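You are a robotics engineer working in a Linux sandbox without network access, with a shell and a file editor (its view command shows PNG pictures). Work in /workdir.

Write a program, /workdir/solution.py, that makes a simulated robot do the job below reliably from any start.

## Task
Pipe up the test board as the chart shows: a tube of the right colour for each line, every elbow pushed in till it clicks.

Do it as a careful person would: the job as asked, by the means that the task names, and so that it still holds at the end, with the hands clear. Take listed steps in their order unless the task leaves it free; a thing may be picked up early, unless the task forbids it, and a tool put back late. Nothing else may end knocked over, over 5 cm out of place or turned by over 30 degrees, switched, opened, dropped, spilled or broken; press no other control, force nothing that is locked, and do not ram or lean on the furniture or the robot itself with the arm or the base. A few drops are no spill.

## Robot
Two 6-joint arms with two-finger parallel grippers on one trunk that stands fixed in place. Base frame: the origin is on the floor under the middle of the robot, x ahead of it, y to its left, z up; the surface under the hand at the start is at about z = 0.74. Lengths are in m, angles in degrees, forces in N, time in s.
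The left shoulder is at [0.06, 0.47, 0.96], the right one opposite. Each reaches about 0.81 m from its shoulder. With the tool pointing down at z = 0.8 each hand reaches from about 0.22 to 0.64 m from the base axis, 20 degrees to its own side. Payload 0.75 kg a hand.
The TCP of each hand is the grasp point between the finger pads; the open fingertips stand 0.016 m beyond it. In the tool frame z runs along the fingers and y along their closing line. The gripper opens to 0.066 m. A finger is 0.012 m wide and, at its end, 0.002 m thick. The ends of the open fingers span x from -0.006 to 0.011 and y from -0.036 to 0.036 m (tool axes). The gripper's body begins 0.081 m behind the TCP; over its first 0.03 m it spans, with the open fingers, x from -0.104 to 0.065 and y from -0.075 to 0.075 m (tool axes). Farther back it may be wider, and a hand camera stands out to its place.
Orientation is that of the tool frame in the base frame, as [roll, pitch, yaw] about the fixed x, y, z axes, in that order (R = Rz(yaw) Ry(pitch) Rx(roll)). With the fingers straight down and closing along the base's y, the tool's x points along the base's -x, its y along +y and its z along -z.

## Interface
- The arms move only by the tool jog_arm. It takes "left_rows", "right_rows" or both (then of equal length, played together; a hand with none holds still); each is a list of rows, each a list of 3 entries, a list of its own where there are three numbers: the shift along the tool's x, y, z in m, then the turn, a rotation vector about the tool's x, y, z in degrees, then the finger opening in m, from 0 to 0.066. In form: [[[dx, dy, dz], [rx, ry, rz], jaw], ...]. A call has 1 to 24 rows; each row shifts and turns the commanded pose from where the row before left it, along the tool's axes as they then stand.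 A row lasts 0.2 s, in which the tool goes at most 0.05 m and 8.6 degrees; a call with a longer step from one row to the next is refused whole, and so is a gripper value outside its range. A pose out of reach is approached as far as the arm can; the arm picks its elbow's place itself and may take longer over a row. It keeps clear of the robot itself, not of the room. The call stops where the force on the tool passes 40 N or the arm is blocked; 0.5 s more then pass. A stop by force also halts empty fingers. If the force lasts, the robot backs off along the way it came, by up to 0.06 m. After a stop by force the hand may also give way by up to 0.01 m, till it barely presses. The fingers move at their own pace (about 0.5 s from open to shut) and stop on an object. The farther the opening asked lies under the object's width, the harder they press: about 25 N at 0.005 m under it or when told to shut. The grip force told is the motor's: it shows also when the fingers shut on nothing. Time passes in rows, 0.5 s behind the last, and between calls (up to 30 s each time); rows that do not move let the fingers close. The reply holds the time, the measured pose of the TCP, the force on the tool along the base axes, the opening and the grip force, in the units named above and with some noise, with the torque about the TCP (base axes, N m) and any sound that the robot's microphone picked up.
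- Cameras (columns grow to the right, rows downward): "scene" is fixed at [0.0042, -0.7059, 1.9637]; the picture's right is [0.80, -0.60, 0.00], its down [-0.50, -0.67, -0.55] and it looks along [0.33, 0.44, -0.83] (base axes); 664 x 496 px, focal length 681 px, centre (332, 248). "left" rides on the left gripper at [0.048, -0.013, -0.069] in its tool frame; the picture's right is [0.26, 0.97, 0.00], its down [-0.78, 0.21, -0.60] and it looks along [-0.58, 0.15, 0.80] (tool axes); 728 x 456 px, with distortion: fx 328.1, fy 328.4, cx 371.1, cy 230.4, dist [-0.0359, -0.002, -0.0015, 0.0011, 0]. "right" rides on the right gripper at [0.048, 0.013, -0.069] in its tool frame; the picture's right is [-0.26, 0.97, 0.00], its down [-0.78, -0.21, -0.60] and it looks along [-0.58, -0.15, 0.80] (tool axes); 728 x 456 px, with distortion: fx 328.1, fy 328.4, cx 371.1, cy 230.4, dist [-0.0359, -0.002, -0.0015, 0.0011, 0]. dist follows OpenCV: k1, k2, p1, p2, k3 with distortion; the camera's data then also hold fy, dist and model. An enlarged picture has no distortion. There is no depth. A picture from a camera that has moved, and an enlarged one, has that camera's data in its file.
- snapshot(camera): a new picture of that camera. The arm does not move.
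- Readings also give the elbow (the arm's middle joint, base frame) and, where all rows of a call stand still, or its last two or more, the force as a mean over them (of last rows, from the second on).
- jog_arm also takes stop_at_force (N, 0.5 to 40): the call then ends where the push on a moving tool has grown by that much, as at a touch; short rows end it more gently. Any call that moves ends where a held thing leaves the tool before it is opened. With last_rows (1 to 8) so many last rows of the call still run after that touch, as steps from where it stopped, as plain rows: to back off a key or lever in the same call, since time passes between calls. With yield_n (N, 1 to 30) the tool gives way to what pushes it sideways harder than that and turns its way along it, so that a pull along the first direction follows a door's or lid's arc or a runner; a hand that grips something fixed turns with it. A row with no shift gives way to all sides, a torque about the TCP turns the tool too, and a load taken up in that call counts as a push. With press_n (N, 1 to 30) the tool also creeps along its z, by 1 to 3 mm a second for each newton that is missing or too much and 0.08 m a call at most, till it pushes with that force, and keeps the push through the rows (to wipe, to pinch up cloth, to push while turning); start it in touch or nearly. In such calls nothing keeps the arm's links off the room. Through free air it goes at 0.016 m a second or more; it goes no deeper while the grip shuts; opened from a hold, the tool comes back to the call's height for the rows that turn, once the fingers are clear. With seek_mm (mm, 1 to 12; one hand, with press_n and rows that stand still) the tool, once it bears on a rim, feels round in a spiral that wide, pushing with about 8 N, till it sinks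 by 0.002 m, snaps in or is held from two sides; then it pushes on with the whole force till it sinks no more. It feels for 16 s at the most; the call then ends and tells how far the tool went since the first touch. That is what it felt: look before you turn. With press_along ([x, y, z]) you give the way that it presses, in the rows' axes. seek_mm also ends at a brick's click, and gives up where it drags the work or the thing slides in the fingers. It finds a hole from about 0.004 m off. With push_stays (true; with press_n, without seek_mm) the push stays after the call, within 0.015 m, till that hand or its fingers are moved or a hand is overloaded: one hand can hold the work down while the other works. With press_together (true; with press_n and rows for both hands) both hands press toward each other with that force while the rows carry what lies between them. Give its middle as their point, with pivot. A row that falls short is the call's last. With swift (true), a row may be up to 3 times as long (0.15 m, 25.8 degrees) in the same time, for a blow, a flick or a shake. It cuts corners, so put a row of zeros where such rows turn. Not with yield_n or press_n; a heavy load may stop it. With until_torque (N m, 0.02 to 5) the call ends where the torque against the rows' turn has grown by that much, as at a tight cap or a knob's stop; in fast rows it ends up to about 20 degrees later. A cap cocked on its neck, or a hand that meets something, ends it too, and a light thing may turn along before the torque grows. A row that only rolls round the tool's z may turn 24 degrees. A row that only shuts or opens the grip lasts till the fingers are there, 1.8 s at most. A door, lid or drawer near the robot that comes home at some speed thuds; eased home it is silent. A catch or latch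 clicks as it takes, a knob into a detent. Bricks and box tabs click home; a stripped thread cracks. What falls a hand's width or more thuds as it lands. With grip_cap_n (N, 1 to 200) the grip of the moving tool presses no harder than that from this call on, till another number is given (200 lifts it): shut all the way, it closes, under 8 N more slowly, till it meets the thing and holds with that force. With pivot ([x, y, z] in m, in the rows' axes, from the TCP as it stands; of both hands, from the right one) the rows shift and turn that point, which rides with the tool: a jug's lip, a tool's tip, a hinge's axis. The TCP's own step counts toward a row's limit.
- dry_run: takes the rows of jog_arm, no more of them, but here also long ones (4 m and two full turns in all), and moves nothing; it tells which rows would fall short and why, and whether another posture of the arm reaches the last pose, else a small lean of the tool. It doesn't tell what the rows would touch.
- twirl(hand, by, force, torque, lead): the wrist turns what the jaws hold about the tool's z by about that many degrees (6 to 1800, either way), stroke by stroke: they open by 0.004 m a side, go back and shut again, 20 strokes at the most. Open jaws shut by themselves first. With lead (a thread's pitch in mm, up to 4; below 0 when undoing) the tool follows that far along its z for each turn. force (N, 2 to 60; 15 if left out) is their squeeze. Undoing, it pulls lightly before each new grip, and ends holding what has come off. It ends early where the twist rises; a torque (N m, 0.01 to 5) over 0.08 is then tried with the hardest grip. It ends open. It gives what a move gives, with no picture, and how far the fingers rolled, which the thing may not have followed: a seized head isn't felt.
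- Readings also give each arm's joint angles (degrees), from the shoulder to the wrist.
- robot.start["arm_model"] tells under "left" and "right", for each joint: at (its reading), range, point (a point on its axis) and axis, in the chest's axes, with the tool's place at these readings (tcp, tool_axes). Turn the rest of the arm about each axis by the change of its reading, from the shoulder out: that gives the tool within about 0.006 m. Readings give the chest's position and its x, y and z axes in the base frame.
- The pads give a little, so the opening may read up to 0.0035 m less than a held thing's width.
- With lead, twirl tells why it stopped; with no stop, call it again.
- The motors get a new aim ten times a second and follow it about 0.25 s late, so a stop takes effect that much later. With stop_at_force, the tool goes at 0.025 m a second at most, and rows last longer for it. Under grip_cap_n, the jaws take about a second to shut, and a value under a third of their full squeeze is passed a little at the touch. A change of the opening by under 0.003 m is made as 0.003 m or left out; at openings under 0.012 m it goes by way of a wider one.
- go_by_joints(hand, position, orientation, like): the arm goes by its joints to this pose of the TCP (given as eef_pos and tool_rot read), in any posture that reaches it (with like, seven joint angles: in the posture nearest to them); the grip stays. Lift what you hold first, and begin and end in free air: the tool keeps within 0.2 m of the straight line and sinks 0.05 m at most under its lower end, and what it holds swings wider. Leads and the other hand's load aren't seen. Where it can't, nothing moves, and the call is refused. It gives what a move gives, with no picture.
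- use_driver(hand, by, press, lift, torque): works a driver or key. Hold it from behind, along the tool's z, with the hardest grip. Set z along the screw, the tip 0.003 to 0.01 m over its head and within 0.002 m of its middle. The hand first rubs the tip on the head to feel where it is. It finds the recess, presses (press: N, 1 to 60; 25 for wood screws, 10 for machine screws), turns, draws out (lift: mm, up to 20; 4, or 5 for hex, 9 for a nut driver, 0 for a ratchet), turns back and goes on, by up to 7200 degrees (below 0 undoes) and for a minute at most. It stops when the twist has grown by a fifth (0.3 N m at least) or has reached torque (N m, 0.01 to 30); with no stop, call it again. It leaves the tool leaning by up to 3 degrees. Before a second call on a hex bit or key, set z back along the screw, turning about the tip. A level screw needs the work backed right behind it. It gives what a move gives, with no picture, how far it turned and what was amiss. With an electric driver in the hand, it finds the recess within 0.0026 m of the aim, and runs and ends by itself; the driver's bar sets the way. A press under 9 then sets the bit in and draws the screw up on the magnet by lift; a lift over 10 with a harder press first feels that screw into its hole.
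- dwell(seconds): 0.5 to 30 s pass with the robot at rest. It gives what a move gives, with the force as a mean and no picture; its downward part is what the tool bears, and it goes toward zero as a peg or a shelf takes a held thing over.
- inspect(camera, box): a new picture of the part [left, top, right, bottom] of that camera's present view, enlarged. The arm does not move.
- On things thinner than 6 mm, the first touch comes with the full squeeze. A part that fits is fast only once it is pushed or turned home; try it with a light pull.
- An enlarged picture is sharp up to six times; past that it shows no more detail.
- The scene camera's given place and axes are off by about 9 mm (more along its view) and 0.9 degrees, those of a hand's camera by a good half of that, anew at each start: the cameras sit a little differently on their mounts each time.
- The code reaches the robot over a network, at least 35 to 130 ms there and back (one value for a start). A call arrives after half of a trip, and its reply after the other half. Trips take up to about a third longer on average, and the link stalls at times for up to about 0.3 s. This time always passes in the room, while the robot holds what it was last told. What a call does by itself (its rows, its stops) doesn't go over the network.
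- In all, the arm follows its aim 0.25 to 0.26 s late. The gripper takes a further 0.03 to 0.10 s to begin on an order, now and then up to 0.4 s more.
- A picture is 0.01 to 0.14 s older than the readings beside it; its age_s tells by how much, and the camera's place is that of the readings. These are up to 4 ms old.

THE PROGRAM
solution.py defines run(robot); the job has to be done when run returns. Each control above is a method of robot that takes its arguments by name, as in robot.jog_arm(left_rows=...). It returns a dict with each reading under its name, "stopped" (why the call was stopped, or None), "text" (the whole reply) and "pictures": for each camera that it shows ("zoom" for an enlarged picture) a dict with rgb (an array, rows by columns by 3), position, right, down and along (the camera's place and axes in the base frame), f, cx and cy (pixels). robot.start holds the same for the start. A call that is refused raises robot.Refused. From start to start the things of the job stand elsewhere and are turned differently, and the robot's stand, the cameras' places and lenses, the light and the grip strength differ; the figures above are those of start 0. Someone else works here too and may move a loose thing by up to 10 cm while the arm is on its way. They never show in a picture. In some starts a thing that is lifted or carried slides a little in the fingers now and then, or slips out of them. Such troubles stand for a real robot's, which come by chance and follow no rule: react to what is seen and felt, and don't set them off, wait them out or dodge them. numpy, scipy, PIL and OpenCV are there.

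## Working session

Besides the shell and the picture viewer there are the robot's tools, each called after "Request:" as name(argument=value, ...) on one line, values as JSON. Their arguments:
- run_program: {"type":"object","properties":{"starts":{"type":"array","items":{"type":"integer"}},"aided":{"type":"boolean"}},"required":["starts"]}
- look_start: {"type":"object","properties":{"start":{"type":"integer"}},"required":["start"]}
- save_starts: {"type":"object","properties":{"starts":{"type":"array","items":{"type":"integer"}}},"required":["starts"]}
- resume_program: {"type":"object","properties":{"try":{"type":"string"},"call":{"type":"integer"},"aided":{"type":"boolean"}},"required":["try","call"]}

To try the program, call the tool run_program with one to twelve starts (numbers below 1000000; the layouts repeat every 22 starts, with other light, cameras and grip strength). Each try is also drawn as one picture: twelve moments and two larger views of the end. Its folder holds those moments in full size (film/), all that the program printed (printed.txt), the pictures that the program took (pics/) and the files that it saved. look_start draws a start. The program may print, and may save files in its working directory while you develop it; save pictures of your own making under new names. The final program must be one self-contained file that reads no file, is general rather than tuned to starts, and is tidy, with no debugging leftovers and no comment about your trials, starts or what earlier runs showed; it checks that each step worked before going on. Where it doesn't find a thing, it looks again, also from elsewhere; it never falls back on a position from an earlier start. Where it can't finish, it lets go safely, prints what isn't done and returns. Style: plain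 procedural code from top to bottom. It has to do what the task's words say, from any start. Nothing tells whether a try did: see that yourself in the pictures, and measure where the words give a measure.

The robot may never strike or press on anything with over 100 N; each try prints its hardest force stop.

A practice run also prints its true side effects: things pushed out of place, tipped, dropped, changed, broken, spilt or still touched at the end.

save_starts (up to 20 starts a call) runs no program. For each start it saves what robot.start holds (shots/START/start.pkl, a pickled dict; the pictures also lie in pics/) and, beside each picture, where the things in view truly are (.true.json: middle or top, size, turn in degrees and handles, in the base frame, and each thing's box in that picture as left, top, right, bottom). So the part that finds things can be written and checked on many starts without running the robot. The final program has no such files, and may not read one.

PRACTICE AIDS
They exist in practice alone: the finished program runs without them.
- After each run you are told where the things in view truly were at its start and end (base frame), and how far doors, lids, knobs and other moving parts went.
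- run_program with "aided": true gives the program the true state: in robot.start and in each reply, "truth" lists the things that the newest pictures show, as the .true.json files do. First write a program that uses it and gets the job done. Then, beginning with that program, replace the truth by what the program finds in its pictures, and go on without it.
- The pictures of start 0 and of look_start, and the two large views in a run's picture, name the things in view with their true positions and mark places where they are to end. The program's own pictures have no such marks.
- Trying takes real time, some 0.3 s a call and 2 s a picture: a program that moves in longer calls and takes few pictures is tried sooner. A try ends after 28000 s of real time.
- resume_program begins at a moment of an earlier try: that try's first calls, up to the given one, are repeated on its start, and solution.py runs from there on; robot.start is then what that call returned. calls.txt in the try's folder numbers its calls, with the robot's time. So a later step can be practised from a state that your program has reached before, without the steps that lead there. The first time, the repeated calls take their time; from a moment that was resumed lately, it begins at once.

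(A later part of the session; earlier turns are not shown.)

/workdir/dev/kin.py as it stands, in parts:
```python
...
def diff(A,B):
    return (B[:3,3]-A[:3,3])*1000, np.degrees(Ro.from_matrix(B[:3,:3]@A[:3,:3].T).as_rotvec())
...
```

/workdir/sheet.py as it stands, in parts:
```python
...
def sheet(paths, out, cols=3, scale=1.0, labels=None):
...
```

View /workdir/tmp/s1.png

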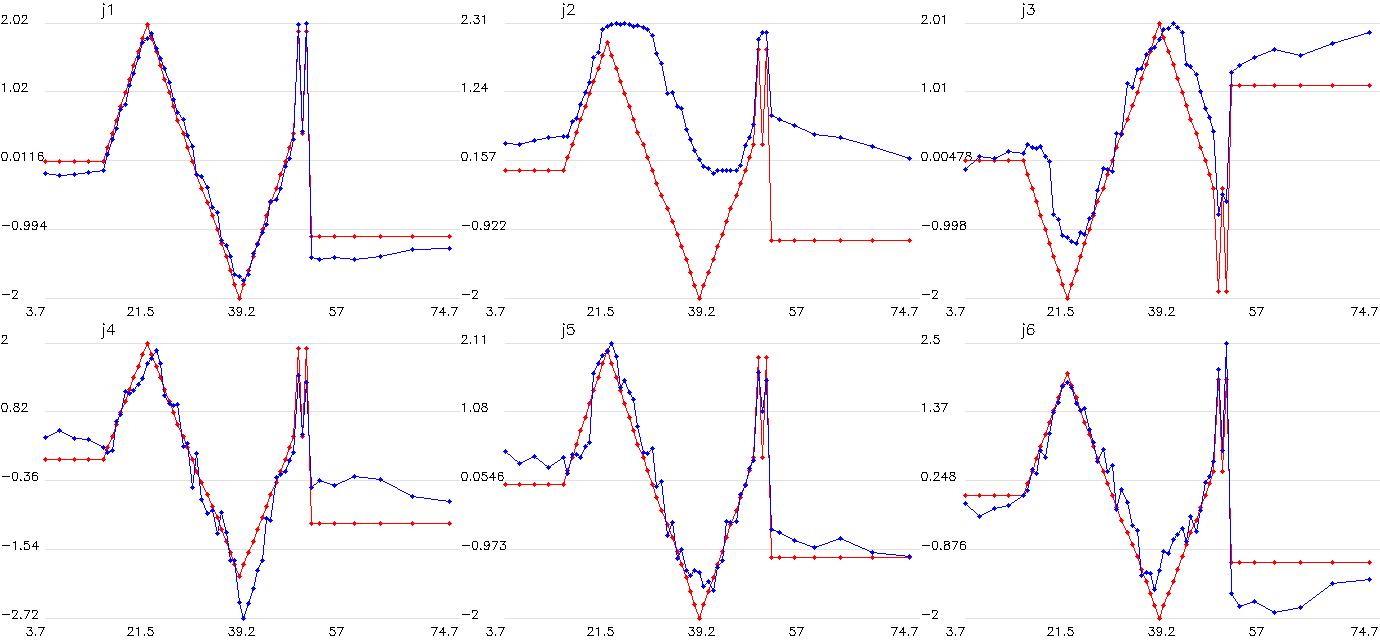

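View /workdir/tmp/s2.png

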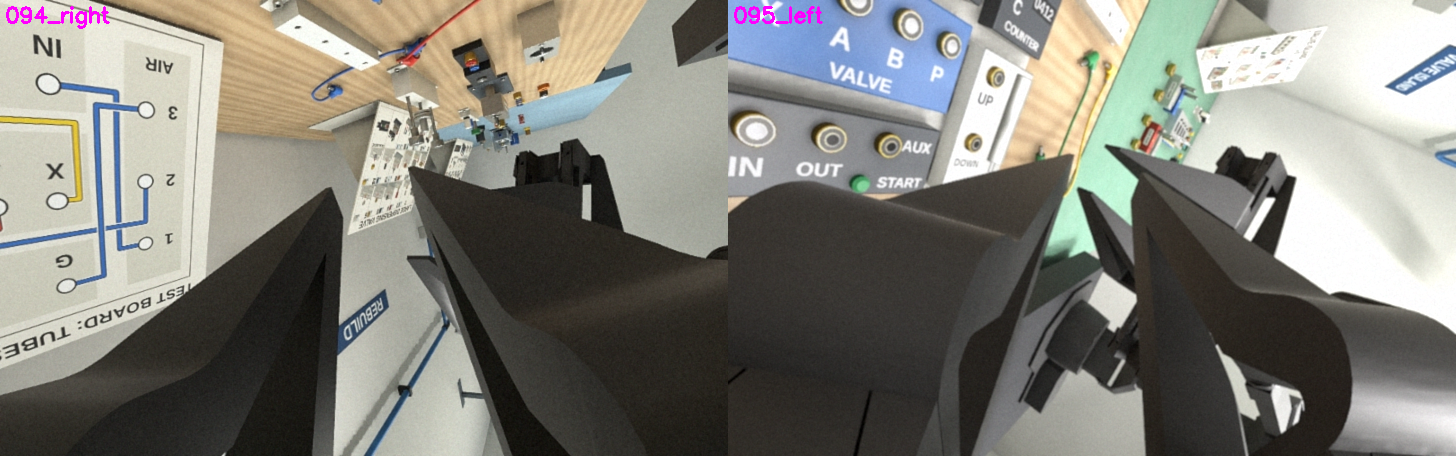

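```bash
mkdir -p /workdir/src; cd /workdir; cat > src/a_head.py <<'E'
from types import SimpleNamespace as Record

import cv2
import numpy as np
from scipy import ndimage
from scipy.spatial.transform import Rotation

cv2.setNumThreads(1)
DEG = np.pi / 180
HANDS = ("left", "right")
OTHER = {"left": "right", "right": "left"}
UP = np.array([0.0, 0.0, 1.0])
world = Record()  # all that the program knows; filled by begin()


class Setback(Exception):
    """A step did not work out; the caller makes things safe and tries again."""


# ---------------------------------------------------------------- geometry

def unit(v):
    return v / np.maximum(np.linalg.norm(v, axis=-1, keepdims=True), 1e-12)


def length(v):
    return np.linalg.norm(v, axis=-1)


def turn(axis, angle):
    """Rotation matrices about the x, y or z axis (0, 1, 2)."""
    angle = np.asarray(angle, float)
    i, j = (axis + 1) % 3, (axis + 2) % 3
    rot = np.zeros(angle.shape + (3, 3))
    rot[..., axis, axis] = 1
    rot[..., i, i] = rot[..., j, j] = np.cos(angle)
    rot[..., j, i] = np.sin(angle)
    rot[..., i, j] = -rot[..., j, i]
    return rot


def frame(rot=np.eye(3), origin=(0, 0, 0)):
    rot, origin = np.asarray(rot, float), np.asarray(origin, float)
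    pose = np.zeros(np.broadcast_shapes(rot.shape[:-2], origin.shape[:-1]) + (4, 4))
    pose[..., :3, :3], pose[..., :3, 3], pose[..., 3, 3] = rot, origin, 1
    return pose


def inverse(pose):
    rot = np.swapaxes(pose[..., :3, :3], -1, -2)
    return frame(rot, -(rot @ pose[..., :3, 3:])[..., 0])


def place(pose, points):
    """Points given in the frame(s) `pose`, in the outer frame."""
    points = np.asarray(points, float)
    if points.ndim == 1:
        return pose[..., :3, :3] @ points + pose[..., :3, 3]
    return points @ np.swapaxes(pose[..., :3, :3], -1, -2) + pose[..., None, :3, 3]


def shifted(pose, shift):
    return frame(pose[..., :3, :3], pose[..., :3, 3] + shift)


def nudge(v):
    """The frame(s) of a rotation vector v[:3] and a shift v[3:]."""
    return frame(Rotation.from_rotvec(v[..., :3]).as_matrix(), v[..., 3:6])


def rotvec(rot):
    return Rotation.from_matrix(rot).as_rotvec()


def misfit(a, b):
    """Distance and angle between two poses."""
    return length(a[:3, 3] - b[:3, 3]), length(rotvec(a[:3, :3].T @ b[:3, :3]))


def angle_between(a, b):
    return np.arccos(np.clip(np.sum(unit(a) * unit(b), axis=-1), -1, 1))


# ---------------------------------------------------------------- arm kinematics

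SIDE = {"left": -1, "right": 1}
UPPER_ARM = np.array([0.05955, 0.0, 0.3])
FOREARM, WRIST_TO_TCP = 0.3, 0.1997
JOINT_LOW = np.array([-170, -100, 20, -168, 14, -170]) * DEG
JOINT_HIGH = np.array([170, 66, 170, 168, 121, 170]) * DEG


def arm_chain(hand, q):
    """The arm's middle joint, its wrist and the tool's pose at joint angles q."""
    side = SIDE[hand]
    base = turn(2, side * q[..., 0])
    fore = base @ turn(1, q[..., 1] + q[..., 2])
    rot = fore @ turn(2, side * q[..., 3]) @ turn(1, q[..., 4]) @ turn(2, side * q[..., 5])
    middle = world.shoulder[hand] + base @ turn(1, q[..., 1]) @ UPPER_ARM
    wrist = middle + FOREARM * fore[..., 2]
    return middle, wrist, frame(rot, wrist + WRIST_TO_TCP * rot[..., 2])


def forward(hand, q):
    return arm_chain(hand, q)[2]


def solve_joints(hand, pose):
    """Joint angles for the tool pose(s), and the margin to the nearest joint limit."""
    side, upper = SIDE[hand], length(UPPER_ARM)
    kink = np.arctan2(UPPER_ARM[0], UPPER_ARM[2])
    wrist = pose[..., :3, 3] - WRIST_TO_TCP * pose[..., :3, 2] - world.shoulder[hand]
    cosine = (length(wrist) ** 2 - upper ** 2 - FOREARM ** 2) / (2 * upper * FOREARM)
    bend = np.arccos(np.clip(cosine, -1, 1))
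    swing = np.arctan2(wrist[..., 1], wrist[..., 0])
    lean = (np.arctan2(length(wrist[..., :2]), wrist[..., 2])
            - np.arctan2(FOREARM * np.sin(bend), upper + FOREARM * np.cos(bend)))
    rest = np.swapaxes(turn(2, swing) @ turn(1, lean + bend), -1, -2) @ pose[..., :3, :3]
    q = np.stack([side * swing, lean - kink, bend + kink,
                  side * np.arctan2(rest[..., 1, 2], rest[..., 0, 2]),
                  np.arccos(np.clip(rest[..., 2, 2], -1, 1)),
                  side * np.arctan2(rest[..., 2, 1], -rest[..., 2, 0])], axis=-1)
    read = q - world.offset[hand]
    margin = np.minimum(read - JOINT_LOW, JOINT_HIGH - read).min(axis=-1)
    return q, np.where(cosine > 1, -1.0, margin)


def joints_for_reading(hand, near, pose):
    """The joint readings near `near` that go with the finer reading of the tool's pose."""
    poses = forward(hand, near + np.vstack([np.zeros(6), 1e-5 * np.eye(6)]))
    poses = np.concatenate([poses, pose[None]])
    gaps = np.hstack([(poses[1:, :3, 3] - poses[0, :3, 3]) / 1e-4,
                      rotvec(poses[1:, :3, :3] @ poses[0, :3, :3].T) / (0.04 * DEG)])
    slope = gaps[:6].T / 1e-5
    return near + np.linalg.solve(slope.T @ slope + np.eye(6) / (0.1 * DEG) ** 2, slope.T @ gaps[6])


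def tool_pose(point, tilt, heading, roll):
    """The tool at `point`, tilted from straight down toward `heading`, rolled about itself."""
    return frame(turn(2, heading) @ turn(1, np.pi - np.asarray(tilt)) @ turn(2, roll), point)

E
cat > src/b_move.py <<'E'

# ---------------------------------------------------------------- moving

JAW_OPEN = 0.066
STICTION = np.array([0.15, 0.85, 0.35, 0.15, 0.15, 0.2]) * DEG  # half of each joint's dead band


def read_pose(reply, hand):
    rot = Rotation.from_euler("xyz", reply[hand + "_tool_rot"], degrees=True).as_matrix()
    return frame(rot, reply[hand + "_eef_pos"])


def take_readings(reply):
    world.reply = reply
    for hand in HANDS:
        near = np.delete(reply[hand + "_joint angles"], 2) * DEG
        world.read[hand] = joints_for_reading(hand, near, read_pose(reply, hand))
    return reply


def joints(hand):
    return world.read[hand] + world.offset[hand]


def tool(hand):
    """Where the tool truly is."""
    return forward(hand, joints(hand))


def opening(hand):
    return world.reply[hand + "_opening"]


def sag(hand, q):
    """How far a joint's command has to lead for the arm's weight alone."""
    reach = length(forward(hand, q)[..., :2, 3] - world.shoulder[hand][:2])
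    lead = np.zeros(np.shape(q))
    lead[..., 1] = -(1.6 * reach - 0.3) * DEG
    return lead


def rows_between(poses, jaw):
    steps = inverse(poses[:-1]) @ poses[1:]
    return [[step[:3, 3].tolist(), (rotvec(step[:3, :3]) / DEG).tolist(), jaw] for step in steps]


def spread(hand, path, stride):
    """Commanded poses along a path of joint angles, eased and spaced for rows of `stride`."""
    fine = np.linspace(0, len(path) - 1, 24 * len(path))
    dense = np.stack([np.interp(fine, np.arange(len(path)), column) for column in path.T], axis=1)
    poses = forward(hand, dense)
    steps = inverse(poses[:-1]) @ poses[1:]
    cost = np.maximum.reduce([length(steps[:, :3, 3]) / stride,
                              length(rotvec(steps[:, :3, :3])) / (7.5 * DEG),
                              np.abs(np.diff(dense, axis=0)).max(axis=1) / (12 * DEG)])
    return dense, np.concatenate([[0], np.cumsum(cost + 1e-9)])


def send(paths, stride=0.04, rest=0, **options):
    """Play paths of commanded joint angles, one for each hand that is to move."""
    spreads = {hand: spread(hand, np.vstack([world.command[hand], path]), stride)
               for hand, path in paths.items()}
    count = int(max(cost[-1] for _, cost in spreads.values()) * 1.05) + 1
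    speed = np.concatenate([[0.5], np.ones(count - 1), [0.5]]) if count > 1 else np.ones(1)
    share = np.concatenate([[0], np.cumsum(speed) / speed.sum(), np.ones(rest)])
    plans = {hand: np.stack([np.interp(share * cost[-1], cost, column) for column in dense.T], axis=1)
             for hand, (dense, cost) in spreads.items()}
    for first in range(0, len(share) - 1, 24):
        parts = {hand: plan[first:first + 25] for hand, plan in plans.items()}
        rows = {hand + "_rows": rows_between(forward(hand, part), world.jaw[hand])
                for hand, part in parts.items()}
        reply = take_readings(world.robot.jog_arm(**rows, **options))
        for hand, part in parts.items():
            world.command[hand] = part[-1]
            lost = misfit(forward(hand, part[-1]), forward(hand, world.read[hand]))
            if reply["stopped"] or lost[0] > 0.035 or lost[1] > 6 * DEG:
                world.command[hand] = world.read[hand] + sag(hand, world.read[hand])
        if reply["stopped"]:
            break
    return reply


def commands_for(hand, path):
    """Commands that bring the joints along `path` in spite of their weight and friction."""
    path = np.vstack([joints(hand), path])
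    lead = world.command[hand] - world.read[hand] - sag(hand, path[0])
    commands = []
    for before, after in zip(path[:-1], path[1:]):
        step = after - before
        wanted = np.sign(step) * np.where(np.abs(step) > 2 * DEG, STICTION,
                                          np.maximum(np.sign(step) * lead, 0.8 * STICTION))
        lead = lead + np.minimum(np.abs(step) / (0.1 * DEG), 1) * (wanted - lead)
        commands.append(after - world.offset[hand] + sag(hand, after) + lead)
    return np.array(commands)


def follow(paths, **options):
    """Move along paths of true joint angles."""
    reply = send({hand: commands_for(hand, path) for hand, path in paths.items()}, **options)
    if reply["stopped"]:
        raise Setback("the arm was stopped: " + reply["stopped"])


def straight(hand, target, start=None):
    """Joint angles along the straight way to a tool pose, or None where it cannot be gone."""
    start = tool(hand) if start is None else start
    distance, angle = misfit(start, target)
    share = np.linspace(0, 1, int(max(distance / 0.02, angle / (8 * DEG))) + 2)[:, None]
    rot = Rotation.from_rotvec(share * rotvec(start[:3, :3].T @ target[:3, :3])).as_matrix()
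    poses = frame(start[:3, :3] @ rot, start[:3, 3] + share * (target[:3, 3] - start[:3, 3]))
    q, margin = solve_joints(hand, poses)
    if margin[1:].min() < min(margin[0], 0) - 3 * DEG or np.abs(np.diff(q, axis=0)).max() > 45 * DEG:
        return None
    return q[1:]


def glide(hand, target, **options):
    path = straight(hand, target)
    if path is None:
        raise Setback("a pose is out of reach")
    follow({hand: path}, **options)


def settle(hand, target, tolerance=0.0008, tries=5):
    """Bring the fingertips to a pose in free air, correcting by the readings."""
    for _ in range(tries):
        distance, angle = misfit(tool(hand), target)
        if distance < tolerance and angle < 1.5 * DEG:
            break
        glide(hand, target, stride=0.015)
    return misfit(tool(hand), target)[0]


def set_jaw(hand, width, **options):
    world.jaw[hand] = float(width)
    rows = [[[0, 0, 0], [0, 0, 0], float(width)]] * 2
    return take_readings(world.robot.jog_arm(**{hand + "_rows": rows}, **options))

E
cat > src/c_camera.py <<'E'

# ---------------------------------------------------------------- pictures

def nominal_mount(hand):
    side = SIDE[hand]
    right = unit(np.array([-0.2558 * side, 0.9667, 0.0]))
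    along = unit(np.array([-0.5769, -0.1527 * side, 0.8024]))
    return frame(np.column_stack([right, np.cross(along, right), along]),
                 [0.0478, 0.01265 * side, -0.06935])


def given_pose(picture):
    u, _, v = np.linalg.svd(np.column_stack([picture["right"], picture["down"], picture["along"]]))
    return frame(u @ v, picture["position"])


def camera_at(hand, q):
    return forward(hand, q) @ world.mount[hand]


def make_view(hand, picture):
    given = shifted(given_pose(picture), -world.camera_bias[hand])
    world.read[hand] = joints_for_reading(hand, world.read[hand], given @ inverse(nominal_mount(hand)))
    return Record(hand=hand, rgb=picture["rgb"], read=world.read[hand], pose=camera_at(hand, joints(hand)),
                  focal=np.array([picture["f"], picture.get("fy", picture["f"])]),
                  centre=np.array([picture["cx"], picture["cy"]]), dist=picture.get("dist"))


def project(view, points, pose=None):
    """Pixels of points in a view; `pose` puts the camera elsewhere."""
    local = place(inverse(view.pose if pose is None else pose), points)
    xy = local[..., :2] / np.maximum(local[..., 2:], 1e-3)
    if view.dist is not None:
        k1, k2, p1, p2, k3 = view.dist
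        x, y = xy[..., 0], xy[..., 1]
        r = np.minimum(x * x + y * y, 3)
        gain = 1 + r * (k1 + r * (k2 + r * k3))
        xy = np.stack([x * gain + 2 * p1 * x * y + p2 * (r + 2 * x * x),
                       y * gain + p1 * (r + 2 * y * y) + 2 * p2 * x * y], axis=-1)
    return xy * view.focal + view.centre


def rays(view, pixels):
    xy = (np.asarray(pixels, float).reshape(-1, 2) - view.centre) / view.focal
    if view.dist is not None and len(xy):
        xy = cv2.undistortPoints(xy[:, None], np.eye(3), np.asarray(view.dist, float))[:, 0]
    return unit(np.column_stack([xy, np.ones(len(xy))]) @ view.pose[:3, :3].T)


def in_picture(view, pixels, border=0):
    size = np.array(view.rgb.shape[1::-1])
    return np.all((pixels >= border) & (pixels <= size - 1 - border), axis=-1)


def snapshot(hand):
    return make_view(hand, world.robot.snapshot(camera=hand)["pictures"][hand])


def close_up(hand, point, radius):
    """An enlarged picture of what lies within `radius` of a point; None if it is out of view."""
    lens, camera = world.lens[hand], camera_at(hand, joints(hand))
    depth = place(inverse(camera), point)[2]
    size = np.array(lens.rgb.shape[1::-1])
    middle = project(lens, point, camera)
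    if depth < 0.02 or not in_picture(lens, middle, 2):
        return None
    half = size * np.clip(radius * lens.focal[0] / depth / size[1], 1 / 12, 1 / 2)
    middle = np.clip(middle, half, size - half)
    box = np.concatenate([middle - half, middle + half]).round().astype(int).tolist()
    return make_view(hand, world.robot.inspect(camera=hand, box=box)["pictures"]["zoom"])


def flatten(view, plane, xs, ys, image=None):
    """The picture as it lies on the x-y plane of the frame `plane`."""
    grid = np.stack([*np.meshgrid(xs, ys), np.zeros((len(ys), len(xs)))], axis=-1)
    pixels = project(view, place(plane, grid)).astype(np.float32)
    return cv2.remap(view.rgb if image is None else image, pixels[..., 0], pixels[..., 1], cv2.INTER_LINEAR)

E
cat > src/d_board.py <<'E'

# ---------------------------------------------------------------- the board, and calibration on it

# The ports' mouths in the board's frame: x to the right, y away from the robot.
PORTS = {name: np.array([x, y, 0]) / 1000 for name, (x, y) in {
    "1": (-109, 48), "2": (-109, -10), "3": (-109, -68), "G": (-49, 70), "C": (105, 74),
    "X": (-49, 0), "A": (-16, 0), "B": (17, 0), "P": (50, 0), "UP": (105, -6),
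    "IN": (-49, -78), "OUT": (-13, -78), "AUX": (25, -78), "DOWN": (105, -66)}.items()}
PORT_POINTS = np.array(list(PORTS.values()))
TABLE_Z, PORT_HEIGHT = 0.74, 0.033


def find_rings(view, plane, half_x, half_y, step=0.0007):
    """Middles of the brass rings on a plane: concentric edges inside a yellow rim."""
    xs, ys = np.arange(-half_x, half_x, step), np.arange(-half_y, half_y, step)
    image = cv2.GaussianBlur(flatten(view, plane, xs, ys).astype(np.float32), (0, 0), 0.6)
    dx, dy = cv2.Sobel(image, -1, 1, 0) / 8, cv2.Sobel(image, -1, 0, 1) / 8
    ones = np.ones(3, np.float32)
    xx, yy, xy = (dx * dx) @ ones, (dy * dy) @ ones, (dx * dy) @ ones
    power = xx + yy + 0.5 * cv2.GaussianBlur(xx + yy, (0, 0), 0.002 / step) + 6
    reach = int(0.009 / step)
    y, x = np.mgrid[-reach:reach + 1, -reach:reach + 1] * step * 1000
    radius, bearing = np.hypot(x, y), np.arctan2(y, x)
    weight = ((radius > 2.3) & (radius < 7.5)) / np.maximum(radius, 1)
    weight /= weight.sum()
    score = (cv2.filter2D((xx - yy) / power, -1, weight * np.cos(2 * bearing))
             + cv2.filter2D(2 * xy / power, -1, weight * np.sin(2 * bearing)))
    yellow = image @ np.float32([0.5, 0.5, -1]) / (image @ ones / 3 + 30)
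    rim, core = (radius > 6.8) & (radius < 8.3), radius < 5.8
    brass = cv2.filter2D(yellow, -1, rim / rim.sum() - core / core.sum())
    peak = (score == cv2.dilate(score, np.ones((reach, reach)))) & (score > 0.28) & (brass > 0.04)
    i, j = np.nonzero(peak[1:-1, 1:-1])
    i, j = i + 1, j + 1
    across = (score[i, j + 1] - score[i, j - 1]) / (4 * score[i, j] - 2 * score[i, j + 1] - 2 * score[i, j - 1] + 1e-9)
    along = (score[i + 1, j] - score[i - 1, j]) / (4 * score[i, j] - 2 * score[i + 1, j] - 2 * score[i - 1, j] + 1e-9)
    return np.column_stack([xs[j] + across * step, ys[i] + along * step, np.zeros(len(i))])


def match_ports(rings, max_shift, max_turn):
    """The best way to lay the ports over the rings: port numbers and ring numbers."""
    best, pairs = 0, ([], [])
    for angle in np.arange(-max_turn, max_turn + 1, 2) * DEG:
        for scale in (0.92, 0.96, 1, 1.04, 1.08):
            ports = scale * PORT_POINTS @ turn(2, angle).T
            shifts = (rings[:, None] - ports).reshape(-1, 3)
            shifts = shifts[length(shifts) < max_shift]
            if len(shifts):
                gaps = length((ports + shifts[:, None])[:, :, None] - rings)
                score = np.maximum(0, 1 - (gaps.min(axis=2) / 0.007) ** 2).sum(axis=1)
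                if score.max() > best:
                    best, gaps = score.max(), gaps[score.argmax()]
                    found = np.nonzero(gaps.min(axis=1) < 0.007)[0]
                    pairs = found, gaps[found].argmin(axis=1)
    return pairs


def sight_ports(view, max_shift, max_turn):
    """Which ports a view shows and at which pixels; None if too few can be told."""
    rings = find_rings(view, world.board, 0.125 + max_shift, 0.1 + max_shift)
    ports, found = match_ports(rings, max_shift, max_turn)
    if len(ports) < 6:
        return None
    lens = Record(focal=view.focal, centre=view.centre, dist=view.dist)
    return Record(hand=view.hand, read=view.read, lens=lens, ports=ports,
                  pixels=project(view, place(world.board, rings[found])))


def fit_calibration(sightings):
    """Fit the board's pose, the joints' zero errors and the cameras' seats to all sightings."""
    arm_spread = [1 * DEG, 0.6 * DEG, 0.8 * DEG, 2.5 * DEG, 2 * DEG, 2.5 * DEG] + [0.4 * DEG] * 3 + [0.005] * 3
    spread_of = np.array([0.3, 0.1, 0.1, 0.0007] + 2 * arm_spread)

    def unpack(x):
        board = frame(turn(2, x[..., 0] - np.pi / 2), x[..., 1:4] + [0.46, -0.03, TABLE_Z + PORT_HEIGHT])
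        return board, {hand: (x[..., at:at + 6], nominal_mount(hand) @ nudge(x[..., at + 6:at + 12]))
                       for hand, at in zip(HANDS, (4, 16))}

    def errors(x):
        board, arms = unpack(x)
        return np.concatenate([
            project(seen.lens, place(board, PORT_POINTS[seen.ports]),
                    forward(seen.hand, seen.read + arms[seen.hand][0]) @ arms[seen.hand][1]) - seen.pixels
            for seen in sightings], axis=1)

    x = world.calibration
    for slack in (30, 10, 3, 1.5, 1, 1, 1):
        error = errors(x + np.vstack([np.zeros(28), 1e-6 * np.eye(28)]))
        weight = np.repeat(1 / (1 + (length(error[0]) / slack) ** 2), 2) / 0.5 ** 2
        slope = (error[1:] - error[0]).reshape(28, -1) / 1e-6
        x = x - np.linalg.solve((slope * weight) @ slope.T + np.diag(spread_of ** -2),
                                (slope * weight) @ error[0].ravel() + x / spread_of ** 2)
    world.calibration = x
    world.board, arms = unpack(x)
    for hand in HANDS:
        world.offset[hand], world.mount[hand] = arms[hand]
    return np.median(length(errors(x[None])))


def aim_camera(hand, point, distance, tilt, heading, roll, pixel_up=0.3):
    """Tool pose(s) from which the hand's camera sees `point` ahead of the fingertips."""
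    pose = tool_pose(np.zeros(3), tilt, heading, roll)
    camera = pose @ world.mount[hand]
    sight = unit(camera[..., :3, 2] - pixel_up * camera[..., :3, 1])
    return shifted(pose, point - np.asarray(distance)[..., None] * sight - camera[..., :3, 3])


def outward(hand, point):
    """The heading from a hand's shoulder to a point."""
    return np.arctan2(*(point - world.shoulder[hand])[1::-1])


def calibration_postures(hand, count):
    """Postures that look at the board and differ as much as they can in the wrist."""
    draw = np.random.default_rng(0).uniform
    middle = world.board[:3, 3]
    poses = aim_camera(hand, middle, draw(0.24, 0.36, 1500), draw(0, 55, 1500) * DEG,
                       outward(hand, middle) + draw(-100, 100, 1500) * DEG, draw(-np.pi, np.pi, 1500))
    q, margin = solve_joints(hand, poses)
    sight = unit(middle - (poses @ world.mount[hand])[:, :3, 3])
    q = q[(margin > 10 * DEG) & (sight[:, 2] < -0.72) & (poses[:, 2, 3] > 0.93) & (poses[:, 0, 3] < middle[0] + 0.03)]
    chosen = [q[np.argmin(length(q[:, 3:] - [0, 70 * DEG, 0]))]]
    while len(chosen) < count:
        gaps = length((q[:, None] - chosen) * [2, 2, 2, 1.3, 1.3, 0.6]).min(axis=1)
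        chosen.append(q[gaps.argmax()])
    return sorted(chosen, key=lambda angles: angles[5])


def calibrate():
    """Find the board and learn from its ports how far the arms' readings are off."""
    sightings = []
    for hand in HANDS:
        park(OTHER[hand])
        for dx, dy in ((0, 0), (0, 0.07), (0, -0.07), (-0.06, 0), (0.06, 0)):
            middle = world.board[:3, 3] + [dx, dy, 0]
            travel(hand, aim_camera(hand, middle, 0.33, 42 * DEG, outward(hand, middle), SIDE[hand] * 150 * DEG))
            seen = sight_ports(snapshot(hand), 0.14, 26)
            if seen and len(seen.ports) >= 8:
                break
        else:
            raise Setback("the board was not found")
        sightings.append(seen)
        fit_calibration(sightings)
        postures = calibration_postures(hand, 9)
        for number, q in enumerate(postures if joints(hand)[5] < 0 else postures[::-1]):
            travel(hand, forward(hand, q))
            seen = sight_ports(snapshot(hand), 0.04 if number < 4 else 0.02, 8)
            if seen:
                sightings.append(seen)
                error = fit_calibration(sightings)
        if sum(seen.hand == hand for seen in sightings) < 6 or error > 1:
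            raise Setback("the arms could not be calibrated on the board")

E
cat > src/z_main.py <<'E'

def park(hand):
    travel(hand, tool_pose([0.33, -0.42 * SIDE[hand], 1.02], 10 * DEG, 0, 0))


def travel(hand, target):
    follow({hand: solve_joints(hand, target)[0][None]})


def begin(robot):
    start = robot.start
    world.robot = robot
    world.shoulder = {hand: np.round(start["chest position"], 3) + start["arm_model"][hand]["point"][1] for hand in HANDS}
    world.offset = {hand: np.zeros(6) for hand in HANDS}
    world.mount = {hand: nominal_mount(hand) for hand in HANDS}
    world.calibration = np.zeros(28)
    world.board = frame(turn(2, -np.pi / 2), [0.46, -0.03, TABLE_Z + PORT_HEIGHT])
    world.read = {}
    take_readings(start)
    world.command = dict(world.read)
    world.jaw = {hand: JAW_OPEN for hand in HANDS}
    world.camera_bias = {hand: start["pictures"][hand]["position"] - (tool(hand) @ world.mount[hand])[:3, 3]
                         for hand in HANDS}
    world.lens = {hand: make_view(hand, start["pictures"][hand]) for hand in HANDS}


def run(robot):
    begin(robot)
    calibrate()
E
cat > dev/harness.py <<'E'
"""Dev helpers: load the parts into one module, log calls, keep checkpoints."""
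import glob, pickle, sys, time, types, traceback, os, copy
import numpy as np
np.set_printoptions(precision=4,suppress=True,linewidth=200)
def source(): return ''.join(open(f).read() for f in sorted(glob.glob('/workdir/src/*.py')))
def load(text=None):
    m=types.ModuleType('sol'); sys.modules['sol']=m
    if text is None:
        for f in sorted(glob.glob('/workdir/src/*.py')): exec(compile(open(f).read(),f,'exec'),m.__dict__)
    else: exec(compile(text,'program.py','exec'),m.__dict__)
    return m
class Proxy:
    def __init__(s,robot,base=0):
        s.robot=robot; s.start=robot.start; s.Refused=robot.Refused; s.n=base; s.f=open('log.txt','w',buffering=1); s.last=None; s.t=0
    def say(s,*a): print(f'[{s.n} {s.t:.0f}s]',*a,file=s.f)
    def __getattr__(s,name):
        def call(**kw):
            r=getattr(s.robot,name)(**kw); s.n+=1; s.last=r; s.t=r.get('t',s.t)
            extra={k:v for k,v in r.items() if k not in('text','pictures','truth','t','taken') and v is not None and not k.startswith(('left_','right_','chest')) and 'allow a turn' not in k}
            if extra: s.say('   reply:',extra)
            return r
        return call
def save(m,name):
    w={k:v for k,v in m.world.__dict__.items() if k!='robot'}; w['calls']=m.world.robot.n
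    pickle.dump(w,open(name,'wb'))
def restore(m,path,robot=None):
    w=pickle.load(open(path,'rb')); m.world.__dict__.update(w)
    if robot is not None: m.world.robot=Proxy(robot,w['calls']); return m.world.robot
E
cat > solution.py <<'E'
import sys; sys.path.insert(0,'/workdir/dev')
from harness import *
def run(robot):
    m=load(); P=Proxy(robot); globals().update({k:v for k,v in m.__dict__.items() if k!='run' and not k.startswith('__')})
    f0=m.fit_calibration
    def fit(s):
        e=f0(s); P.say('fit',s[-1].hand,len(s),len(s[-1].ports),round(e,2),world.board[:3,3]); return e
    m.fit_calibration=fit
    t=time.process_time()
    begin(P); calibrate(); P.say('cpu',time.process_time()-t)
    for h in HANDS: P.say(h,world.offset[h]/DEG,world.calibration[(10 if h=='left' else 22):][:6]*[57.3,57.3,57.3,1000,1000,1000])
    save(m,'calib.pkl')
    views=[]
    for h in ('right','left'):
        park(OTHER[h])
        for u,v,tilt,roll in [(0.22,-0.07,30,180),(0.36,-0.07,30,180),(0.36,0.12,35,180),(0.22,0.12,40,180),(0.28,0.1,10,0),(0.28,-0.05,0,0)]:
            p=place(world.board,[SIDE[h]*u,v,-0.03]); best=None
            for r in (roll-20,roll+20,roll-40,roll+40):
                M=aim_camera(h,p,0.27,tilt*DEG,outward(h,p),r*DEG); q,mg=solve_joints(h,M)
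                if mg>0.05 and (best is None or abs(q[5]-joints(h)[5])<best[0]): best=(abs(q[5]-joints(h)[5]),M)
            if best is None: continue
            travel(h,best[1]); e=[misfit(tool(h),best[1])[0]]
            for i in range(3): glide(h,best[1]); e.append(misfit(tool(h),best[1])[0])
            P.say('settle',np.array(e)*1000)
            views.append(snapshot(h))
    pickle.dump((views,robot.start['truth']),open('views.pkl','wb'))
    park('left'); save(m,'end.pkl')
E
```

```text
(no output)
```

Request:
run_program(starts=[3,10,12,14], aided=true)

```text
start 3: the program ran to its end; ended at 130 s after 97 calls; force stops 0; side effects: none; picture: runs/006_start3/film.png
truly, at the start (base frame, m): blue air tube middle [0.366, 0.219, 0.754]; blue elbow middle [0.267, 0.232, 0.753], turned -97.0 degrees; blue elbow middle [0.495, 0.209, 0.746], turned 166.0 degrees; blue air tube middle [0.64, -0.257, 0.743]; blue elbow middle [0.588, -0.142, 0.746], turned -179.0 degrees; blue elbow middle [0.624, -0.33, 0.747], turned 141.0 degrees; blue air tube middle [0.632, 0.353, 0.747]; blue elbow middle [0.513, 0.352, 0.747], turned 127.0 degrees; blue elbow middle [0.675, 0.383, 0.748], turned 177.0 degrees; yellow air tube middle [0.391, 0.128, 0.744]; yellow elbow middle [0.284, 0.112, 0.746], turned -151.0 degrees; yellow elbow middle [0.491, 0.158, 0.746], turned -92.0 degrees; yellow air tube middle [0.402, -0.384, 0.755]; yellow elbow middle [0.353, -0.372, 0.746], turned 150.0 degrees; yellow elbow middle [0.525, -0.387, 0.746], turned -180.0 degrees; red air tube middle [0.462, 0.323, 0.751]
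truly, at the end (base frame, m): blue air tube middle [0.366, 0.219, 0.754]; blue elbow middle [0.267, 0.232, 0.753], turned -97.0 degrees; blue elbow middle [0.495, 0.209, 0.746], turned 166.0 degrees; blue air tube middle [0.64, -0.257, 0.743]; blue elbow middle [0.588, -0.142, 0.746], turned -179.0 degrees; blue elbow middle [0.624, -0.33, 0.747], turned 141.0 degrees; blue air tube middle [0.632, 0.353, 0.747]; blue elbow middle [0.513, 0.352, 0.747], turned 127.0 degrees; blue elbow middle [0.675, 0.383, 0.748], turned 177.0 degrees; yellow air tube middle [0.391, 0.128, 0.744]; yellow elbow middle [0.284, 0.112, 0.746], turned -151.0 degrees; yellow elbow middle [0.491, 0.158, 0.746], turned -92.0 degrees; yellow air tube middle [0.402, -0.384, 0.755]; yellow elbow middle [0.353, -0.372, 0.746], turned 150.0 degrees; yellow elbow middle [0.525, -0.387, 0.746], turned -180.0 degrees; red air tube middle [0.462, 0.323, 0.751]

start 10: the program ran to its end; ended at 134 s after 100 calls; force stops 0; side effects: none; picture: runs/006_start10/film.png
truly, at the start (base frame, m): blue air tube middle [0.41, 0.284, 0.753]; blue elbow middle [0.301, 0.259, 0.747], turned -121.0 degrees; blue elbow middle [0.538, 0.304, 0.746], turned -180.0 degrees; blue air tube middle [0.457, -0.267, 0.756]; blue elbow middle [0.424, -0.265, 0.75], turned -126.0 degrees; blue elbow middle [0.529, -0.265, 0.748], turned -64.0 degrees; blue air tube middle [0.491, 0.457, 0.743]; blue elbow middle [0.367, 0.431, 0.746], turned -23.0 degrees; blue elbow middle [0.586, 0.437, 0.747], turned -100.0 degrees; yellow air tube middle [0.443, 0.229, 0.75]; yellow elbow middle [0.334, 0.175, 0.747], turned -134.0 degrees; yellow elbow middle [0.536, 0.221, 0.746], turned 52.0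 degrees; yellow air tube middle [0.46, -0.311, 0.743]; yellow elbow middle [0.34, -0.348, 0.746], turned -2.0 degrees; yellow elbow middle [0.559, -0.347, 0.746], turned 97.0 degrees; red air tube middle [0.553, 0.332, 0.746]
truly, at the end (base frame, m): blue air tube middle [0.41, 0.284, 0.753]; blue elbow middle [0.301, 0.259, 0.747], turned -121.0 degrees; blue elbow middle [0.538, 0.304, 0.746], turned -180.0 degrees; blue air tube middle [0.457, -0.267, 0.756]; blue elbow middle [0.424, -0.265, 0.75], turned -126.0 degrees; blue elbow middle [0.529, -0.265, 0.748], turned -64.0 degrees; blue air tube middle [0.491, 0.457, 0.743]; blue elbow middle [0.367, 0.431, 0.746], turned -23.0 degrees; blue elbow middle [0.586, 0.437, 0.747], turned -100.0 degrees; yellow air tube middle [0.443, 0.229, 0.75]; yellow elbow middle [0.334, 0.175, 0.747], turned -134.0 degrees; yellow elbow middle [0.536, 0.221, 0.746], turned 52.0 degrees; yellow air tube middle [0.46, -0.311, 0.743]; yellow elbow middle [0.34, -0.348, 0.746], turned -2.0 degrees; yellow elbow middle [0.559, -0.347, 0.746], turned 97.0 degrees; red air tube middle [0.553, 0.332, 0.746]

start 12: the program ran to its end; ended at 131 s after 96 calls; force stops 0; side effects: none; picture: runs/006_start12/film.png
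truly, at the start (base frame, m): blue air tube middle [0.598, 0.345, 0.754]; blue elbow middle [0.486, 0.374, 0.746], turned -135.0 degrees; blue elbow middle [0.668, 0.261, 0.746], turned 98.0 degrees; blue air tube middle [0.398, -0.284, 0.757]; blue elbow middle [0.298, -0.277, 0.757], turned -3.0 degrees; blue elbow middle [0.522, -0.255, 0.747], turned 15.0 degrees; blue air tube middle [0.622, 0.41, 0.751]; blue elbow middle [0.578, 0.421, 0.747], turned -25.0 degrees; blue elbow middle [0.674, 0.431, 0.746], turned -22.0 degrees; yellow air tube middle [0.511, 0.224, 0.751]; yellow elbow middle [0.465, 0.18, 0.75], turned 120.0 degrees; yellow elbow middle [0.574, 0.208, 0.747], turned -16.0 degrees; yellow air tube middle [0.445, -0.298, 0.747]; yellow elbow middle [0.358, -0.345, 0.747], turned -115.0 degrees; yellow elbow middle [0.55, -0.323, 0.746], turned 175.0 degrees; red air tube middle [0.54, 0.305, 0.764]
truly, at the end (base frame, m): blue air tube middle [0.598, 0.345, 0.754]; blue elbow middle [0.486, 0.374, 0.746], turned -135.0 degrees; blue elbow middle [0.668, 0.261, 0.746], turned 98.0 degrees; blue air tube middle [0.398, -0.284, 0.757]; blue elbow middle [0.298, -0.277, 0.757], turned -3.0 degrees; blue elbow middle [0.522, -0.255, 0.747], turned 15.0 degrees; blue air tube middle [0.622, 0.41, 0.751]; blue elbow middle [0.578, 0.421, 0.747], turned -25.0 degrees; blue elbow middle [0.674, 0.431, 0.746], turned -22.0 degrees; yellow air tube middle [0.511, 0.224, 0.751]; yellow elbow middle [0.465, 0.18, 0.75], turned 120.0 degrees; yellow elbow middle [0.574, 0.208, 0.747], turned -16.0 degrees; yellow air tube middle [0.445, -0.298, 0.747]; yellow elbow middle [0.358, -0.345, 0.747], turned -115.0 degrees; yellow elbow middle [0.55,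 -0.323, 0.746], turned 175.0 degrees; red air tube middle [0.54, 0.305, 0.764]

start 14: the program ran to its end; ended at 148 s after 107 calls; force stops 0; side effects: none; picture: runs/006_start14/film.png
truly, at the start (base frame, m): blue air tube middle [0.419, 0.267, 0.756]; blue elbow middle [0.309, 0.256, 0.749], turned -123.0 degrees; blue elbow middle [0.548, 0.272, 0.748], turned -55.0 degrees; blue air tube middle [0.475, -0.231, 0.756]; blue elbow middle [0.36, -0.25, 0.765], turned -90.0 degrees; blue elbow middle [0.529, -0.229, 0.747], turned 6.0 degrees; blue air tube middle [0.48, 0.477, 0.755]; blue elbow middle [0.374, 0.418, 0.746], turned -84.0 degrees; blue elbow middle [0.578, 0.468, 0.748], turned -67.0 degrees; yellow air tube middle [0.422, 0.197, 0.748]; yellow elbow middle [0.305, 0.16, 0.755], turned 119.0 degrees; yellow elbow middle [0.549, 0.223, 0.746], turned 18.0 degrees; yellow air tube middle [0.379, -0.394, 0.745]; yellow elbow middle [0.475, -0.338, 0.747], turned 78.0 degrees; yellow elbow middle [0.371, -0.501, 0.746], turned 27.0 degrees; red air tube middle [0.543, 0.291, 0.747]
truly, at the end (base frame, m): blue air tube middle [0.419, 0.267, 0.756]; blue elbow middle [0.309, 0.256, 0.749], turned -123.0 degrees; blue elbow middle [0.548, 0.272, 0.748], turned -55.0 degrees; blue air tube middle [0.475, -0.231, 0.756]; blue elbow middle [0.36, -0.25, 0.765], turned -90.0 degrees; blue elbow middle [0.529, -0.229, 0.747], turned 6.0 degrees; blue air tube middle [0.48, 0.477, 0.755]; blue elbow middle [0.374, 0.418, 0.746], turned -84.0 degrees; blue elbow middle [0.578, 0.468, 0.748], turned -67.0 degrees; yellow air tube middle [0.422, 0.197, 0.748]; yellow elbow middle [0.305, 0.16, 0.755], turned 119.0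 degrees; yellow elbow middle [0.549, 0.223, 0.746], turned 18.0 degrees; yellow air tube middle [0.379, -0.394, 0.745]; yellow elbow middle [0.475, -0.338, 0.747], turned 78.0 degrees; yellow elbow middle [0.371, -0.501, 0.746], turned 27.0 degrees; red air tube middle [0.543, 0.291, 0.747]
```

```bash
cd /workdir; cat runs/006_start14/log.txt | cut -c1-170; for s in 3 10 12; do grep -E "cpu|reply|\] (left|right) " runs/006_start$s/log.txt; done; cd dev; python3 -c "
from harness import *; sys.path.insert(0,'..'); from sheet import sheet
m=load(); V,t=pickle.load(open('../runs/006_start14/views.pkl','rb'))
import cv2
ims=[]
for v in V:
    im=v.rgb[:,:,::-1].copy()
    for x in t:
        if 'elbow' in x['name']: cv2.circle(im,tuple(m.project(v,np.array(x['centre'])).astype(int).tolist()),2,(255,0,255),-1)
    ims.append(im)
sheet(ims,'../tmp/s1.png',3,0.85)
"
```

```text
[3 7s] fit left 1 8 0.1 [0.504 0.015 0.773]
[5 10s] fit left 2 9 0.15 [0.5081 0.0149 0.773 ]
[7 15s] fit left 3 10 0.23 [0.5054 0.0181 0.7733]
[9 17s] fit left 4 8 0.33 [0.5046 0.0193 0.7739]
[11 20s] fit left 5 10 0.3 [0.5062 0.0179 0.7733]
[13 25s] fit left 6 11 0.29 [0.5063 0.0177 0.7734]
[15 30s] fit left 7 9 0.39 [0.5056 0.0181 0.7739]
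[17 32s] fit left 8 11 0.37 [0.5055 0.0182 0.7738]
[19 35s] fit left 9 12 0.36 [0.5054 0.0182 0.7738]
[21 37s] fit left 10 12 0.33 [0.5056 0.0181 0.7737]
[25 49s] fit right 11 11 0.32 [0.507  0.0195 0.7737]
[27 51s] fit right 12 9 0.28 [0.5061 0.0186 0.7737]
[29 54s] fit right 13 8 0.28 [0.5086 0.0212 0.7737]
[31 57s] fit right 14 10 0.28 [0.5077 0.0203 0.7738]
[33 60s] fit right 15 10 0.32 [0.5079 0.0205 0.7736]
[35 63s] fit right 16 9 0.34 [0.5073 0.0198 0.7738]
[37 67s] fit right 17 12 0.33 [0.5074 0.0201 0.7739]
[39 72s] fit right 18 9 0.33 [0.5073 0.02   0.774 ]
[41 74s] fit right 19 10 0.35 [0.5072 0.0198 0.774 ]
[43 76s] fit right 20 10 0.36 [0.5071 0.0198 0.7741]
[43 76s] cpu 2.194808938
[43 76s] left [-0.1295  0.4234 -0.7314 -0.3213 -0.2416 -0.8452] [-0.5069  0.1639  0.1807 -4.6239  3.5054 -4.5205]
[43 76s] right [-0.6319 -0.0471 -0.5387  2.4895 -0.833   2.8002] [-0.0169  0.1998  0.2497 -1.7081  1.2374 -3.5318]
[48 82s] settle [5.1954 1.6271 3.4004 3.4142]
[53 86s] settle [3.778  1.3855 3.2793 4.0534]
[58 91s] settle [4.384  1.6626 1.4438 0.8092]
[64 102s] settle [1.6701 1.22   1.9625 1.1732]
[69 109s] settle [1.5531 1.0157 0.8612 2.4251]
[74 113s] settle [2.3022 1.9143 2.9094 1.559 ]
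[80 122s] settle [1.8167 1.1533 2.0306 1.7068]
[85 126s] settle [5.8204 2.0039 3.1174 0.983 ]
[90 131s] settle [2.1965 1.4893 0.984  0.9923]
[95 135s] settle [0.6895 1.8146 0.5576 0.5916]
[100 142s] settle [2.8157 1.7252 2.628  1.5477]
[105 146s] settle [2.6722 0.8886 0.7844 0.5088]
[44 77s] cpu 2.4226554339999997
[44 77s] left [-0.7323  0.0545 -0.2728  1.5506  0.6944 -0.7078] [ 0.2819 -0.2496 -0.1611 -0.3005  2.3255 -1.1551]
[44 77s] right [-0.963  -0.4968  0.632   2.3516 -0.5502 -3.2728] [-0.3535  0.5343  0.304  -1.6158 -5.277  11.0885]
[47 79s] cpu 2.680368094
[47 79s] left [-1.8548  0.0316 -0.2852  3.4948  2.6184 -2.655 ] [ 0.5479 -0.0273  0.067  -0.3555 -3.2636 -5.947 ]
[47 79s] right [ 0.0825  0.2341 -0.617   1.0597 -0.2448  1.3861] [ -0.0037  -0.8546  -0.559   -4.7151  -3.6967 -14.5961]
[43 76s] cpu 2.2912364359999997
[43 76s] left [-0.3103  0.0998 -0.3194 -0.0396  2.047  -4.1607] [-0.1618 -0.2407 -0.0531  0.989  -1.8378 -4.5527]
[43 76s] right [-1.0417 -0.177  -0.2405  3.4004  1.4163 -2.5386] [ 0.2007  0.0871  0.0092 -3.6987 -1.7013 -4.0831]
```

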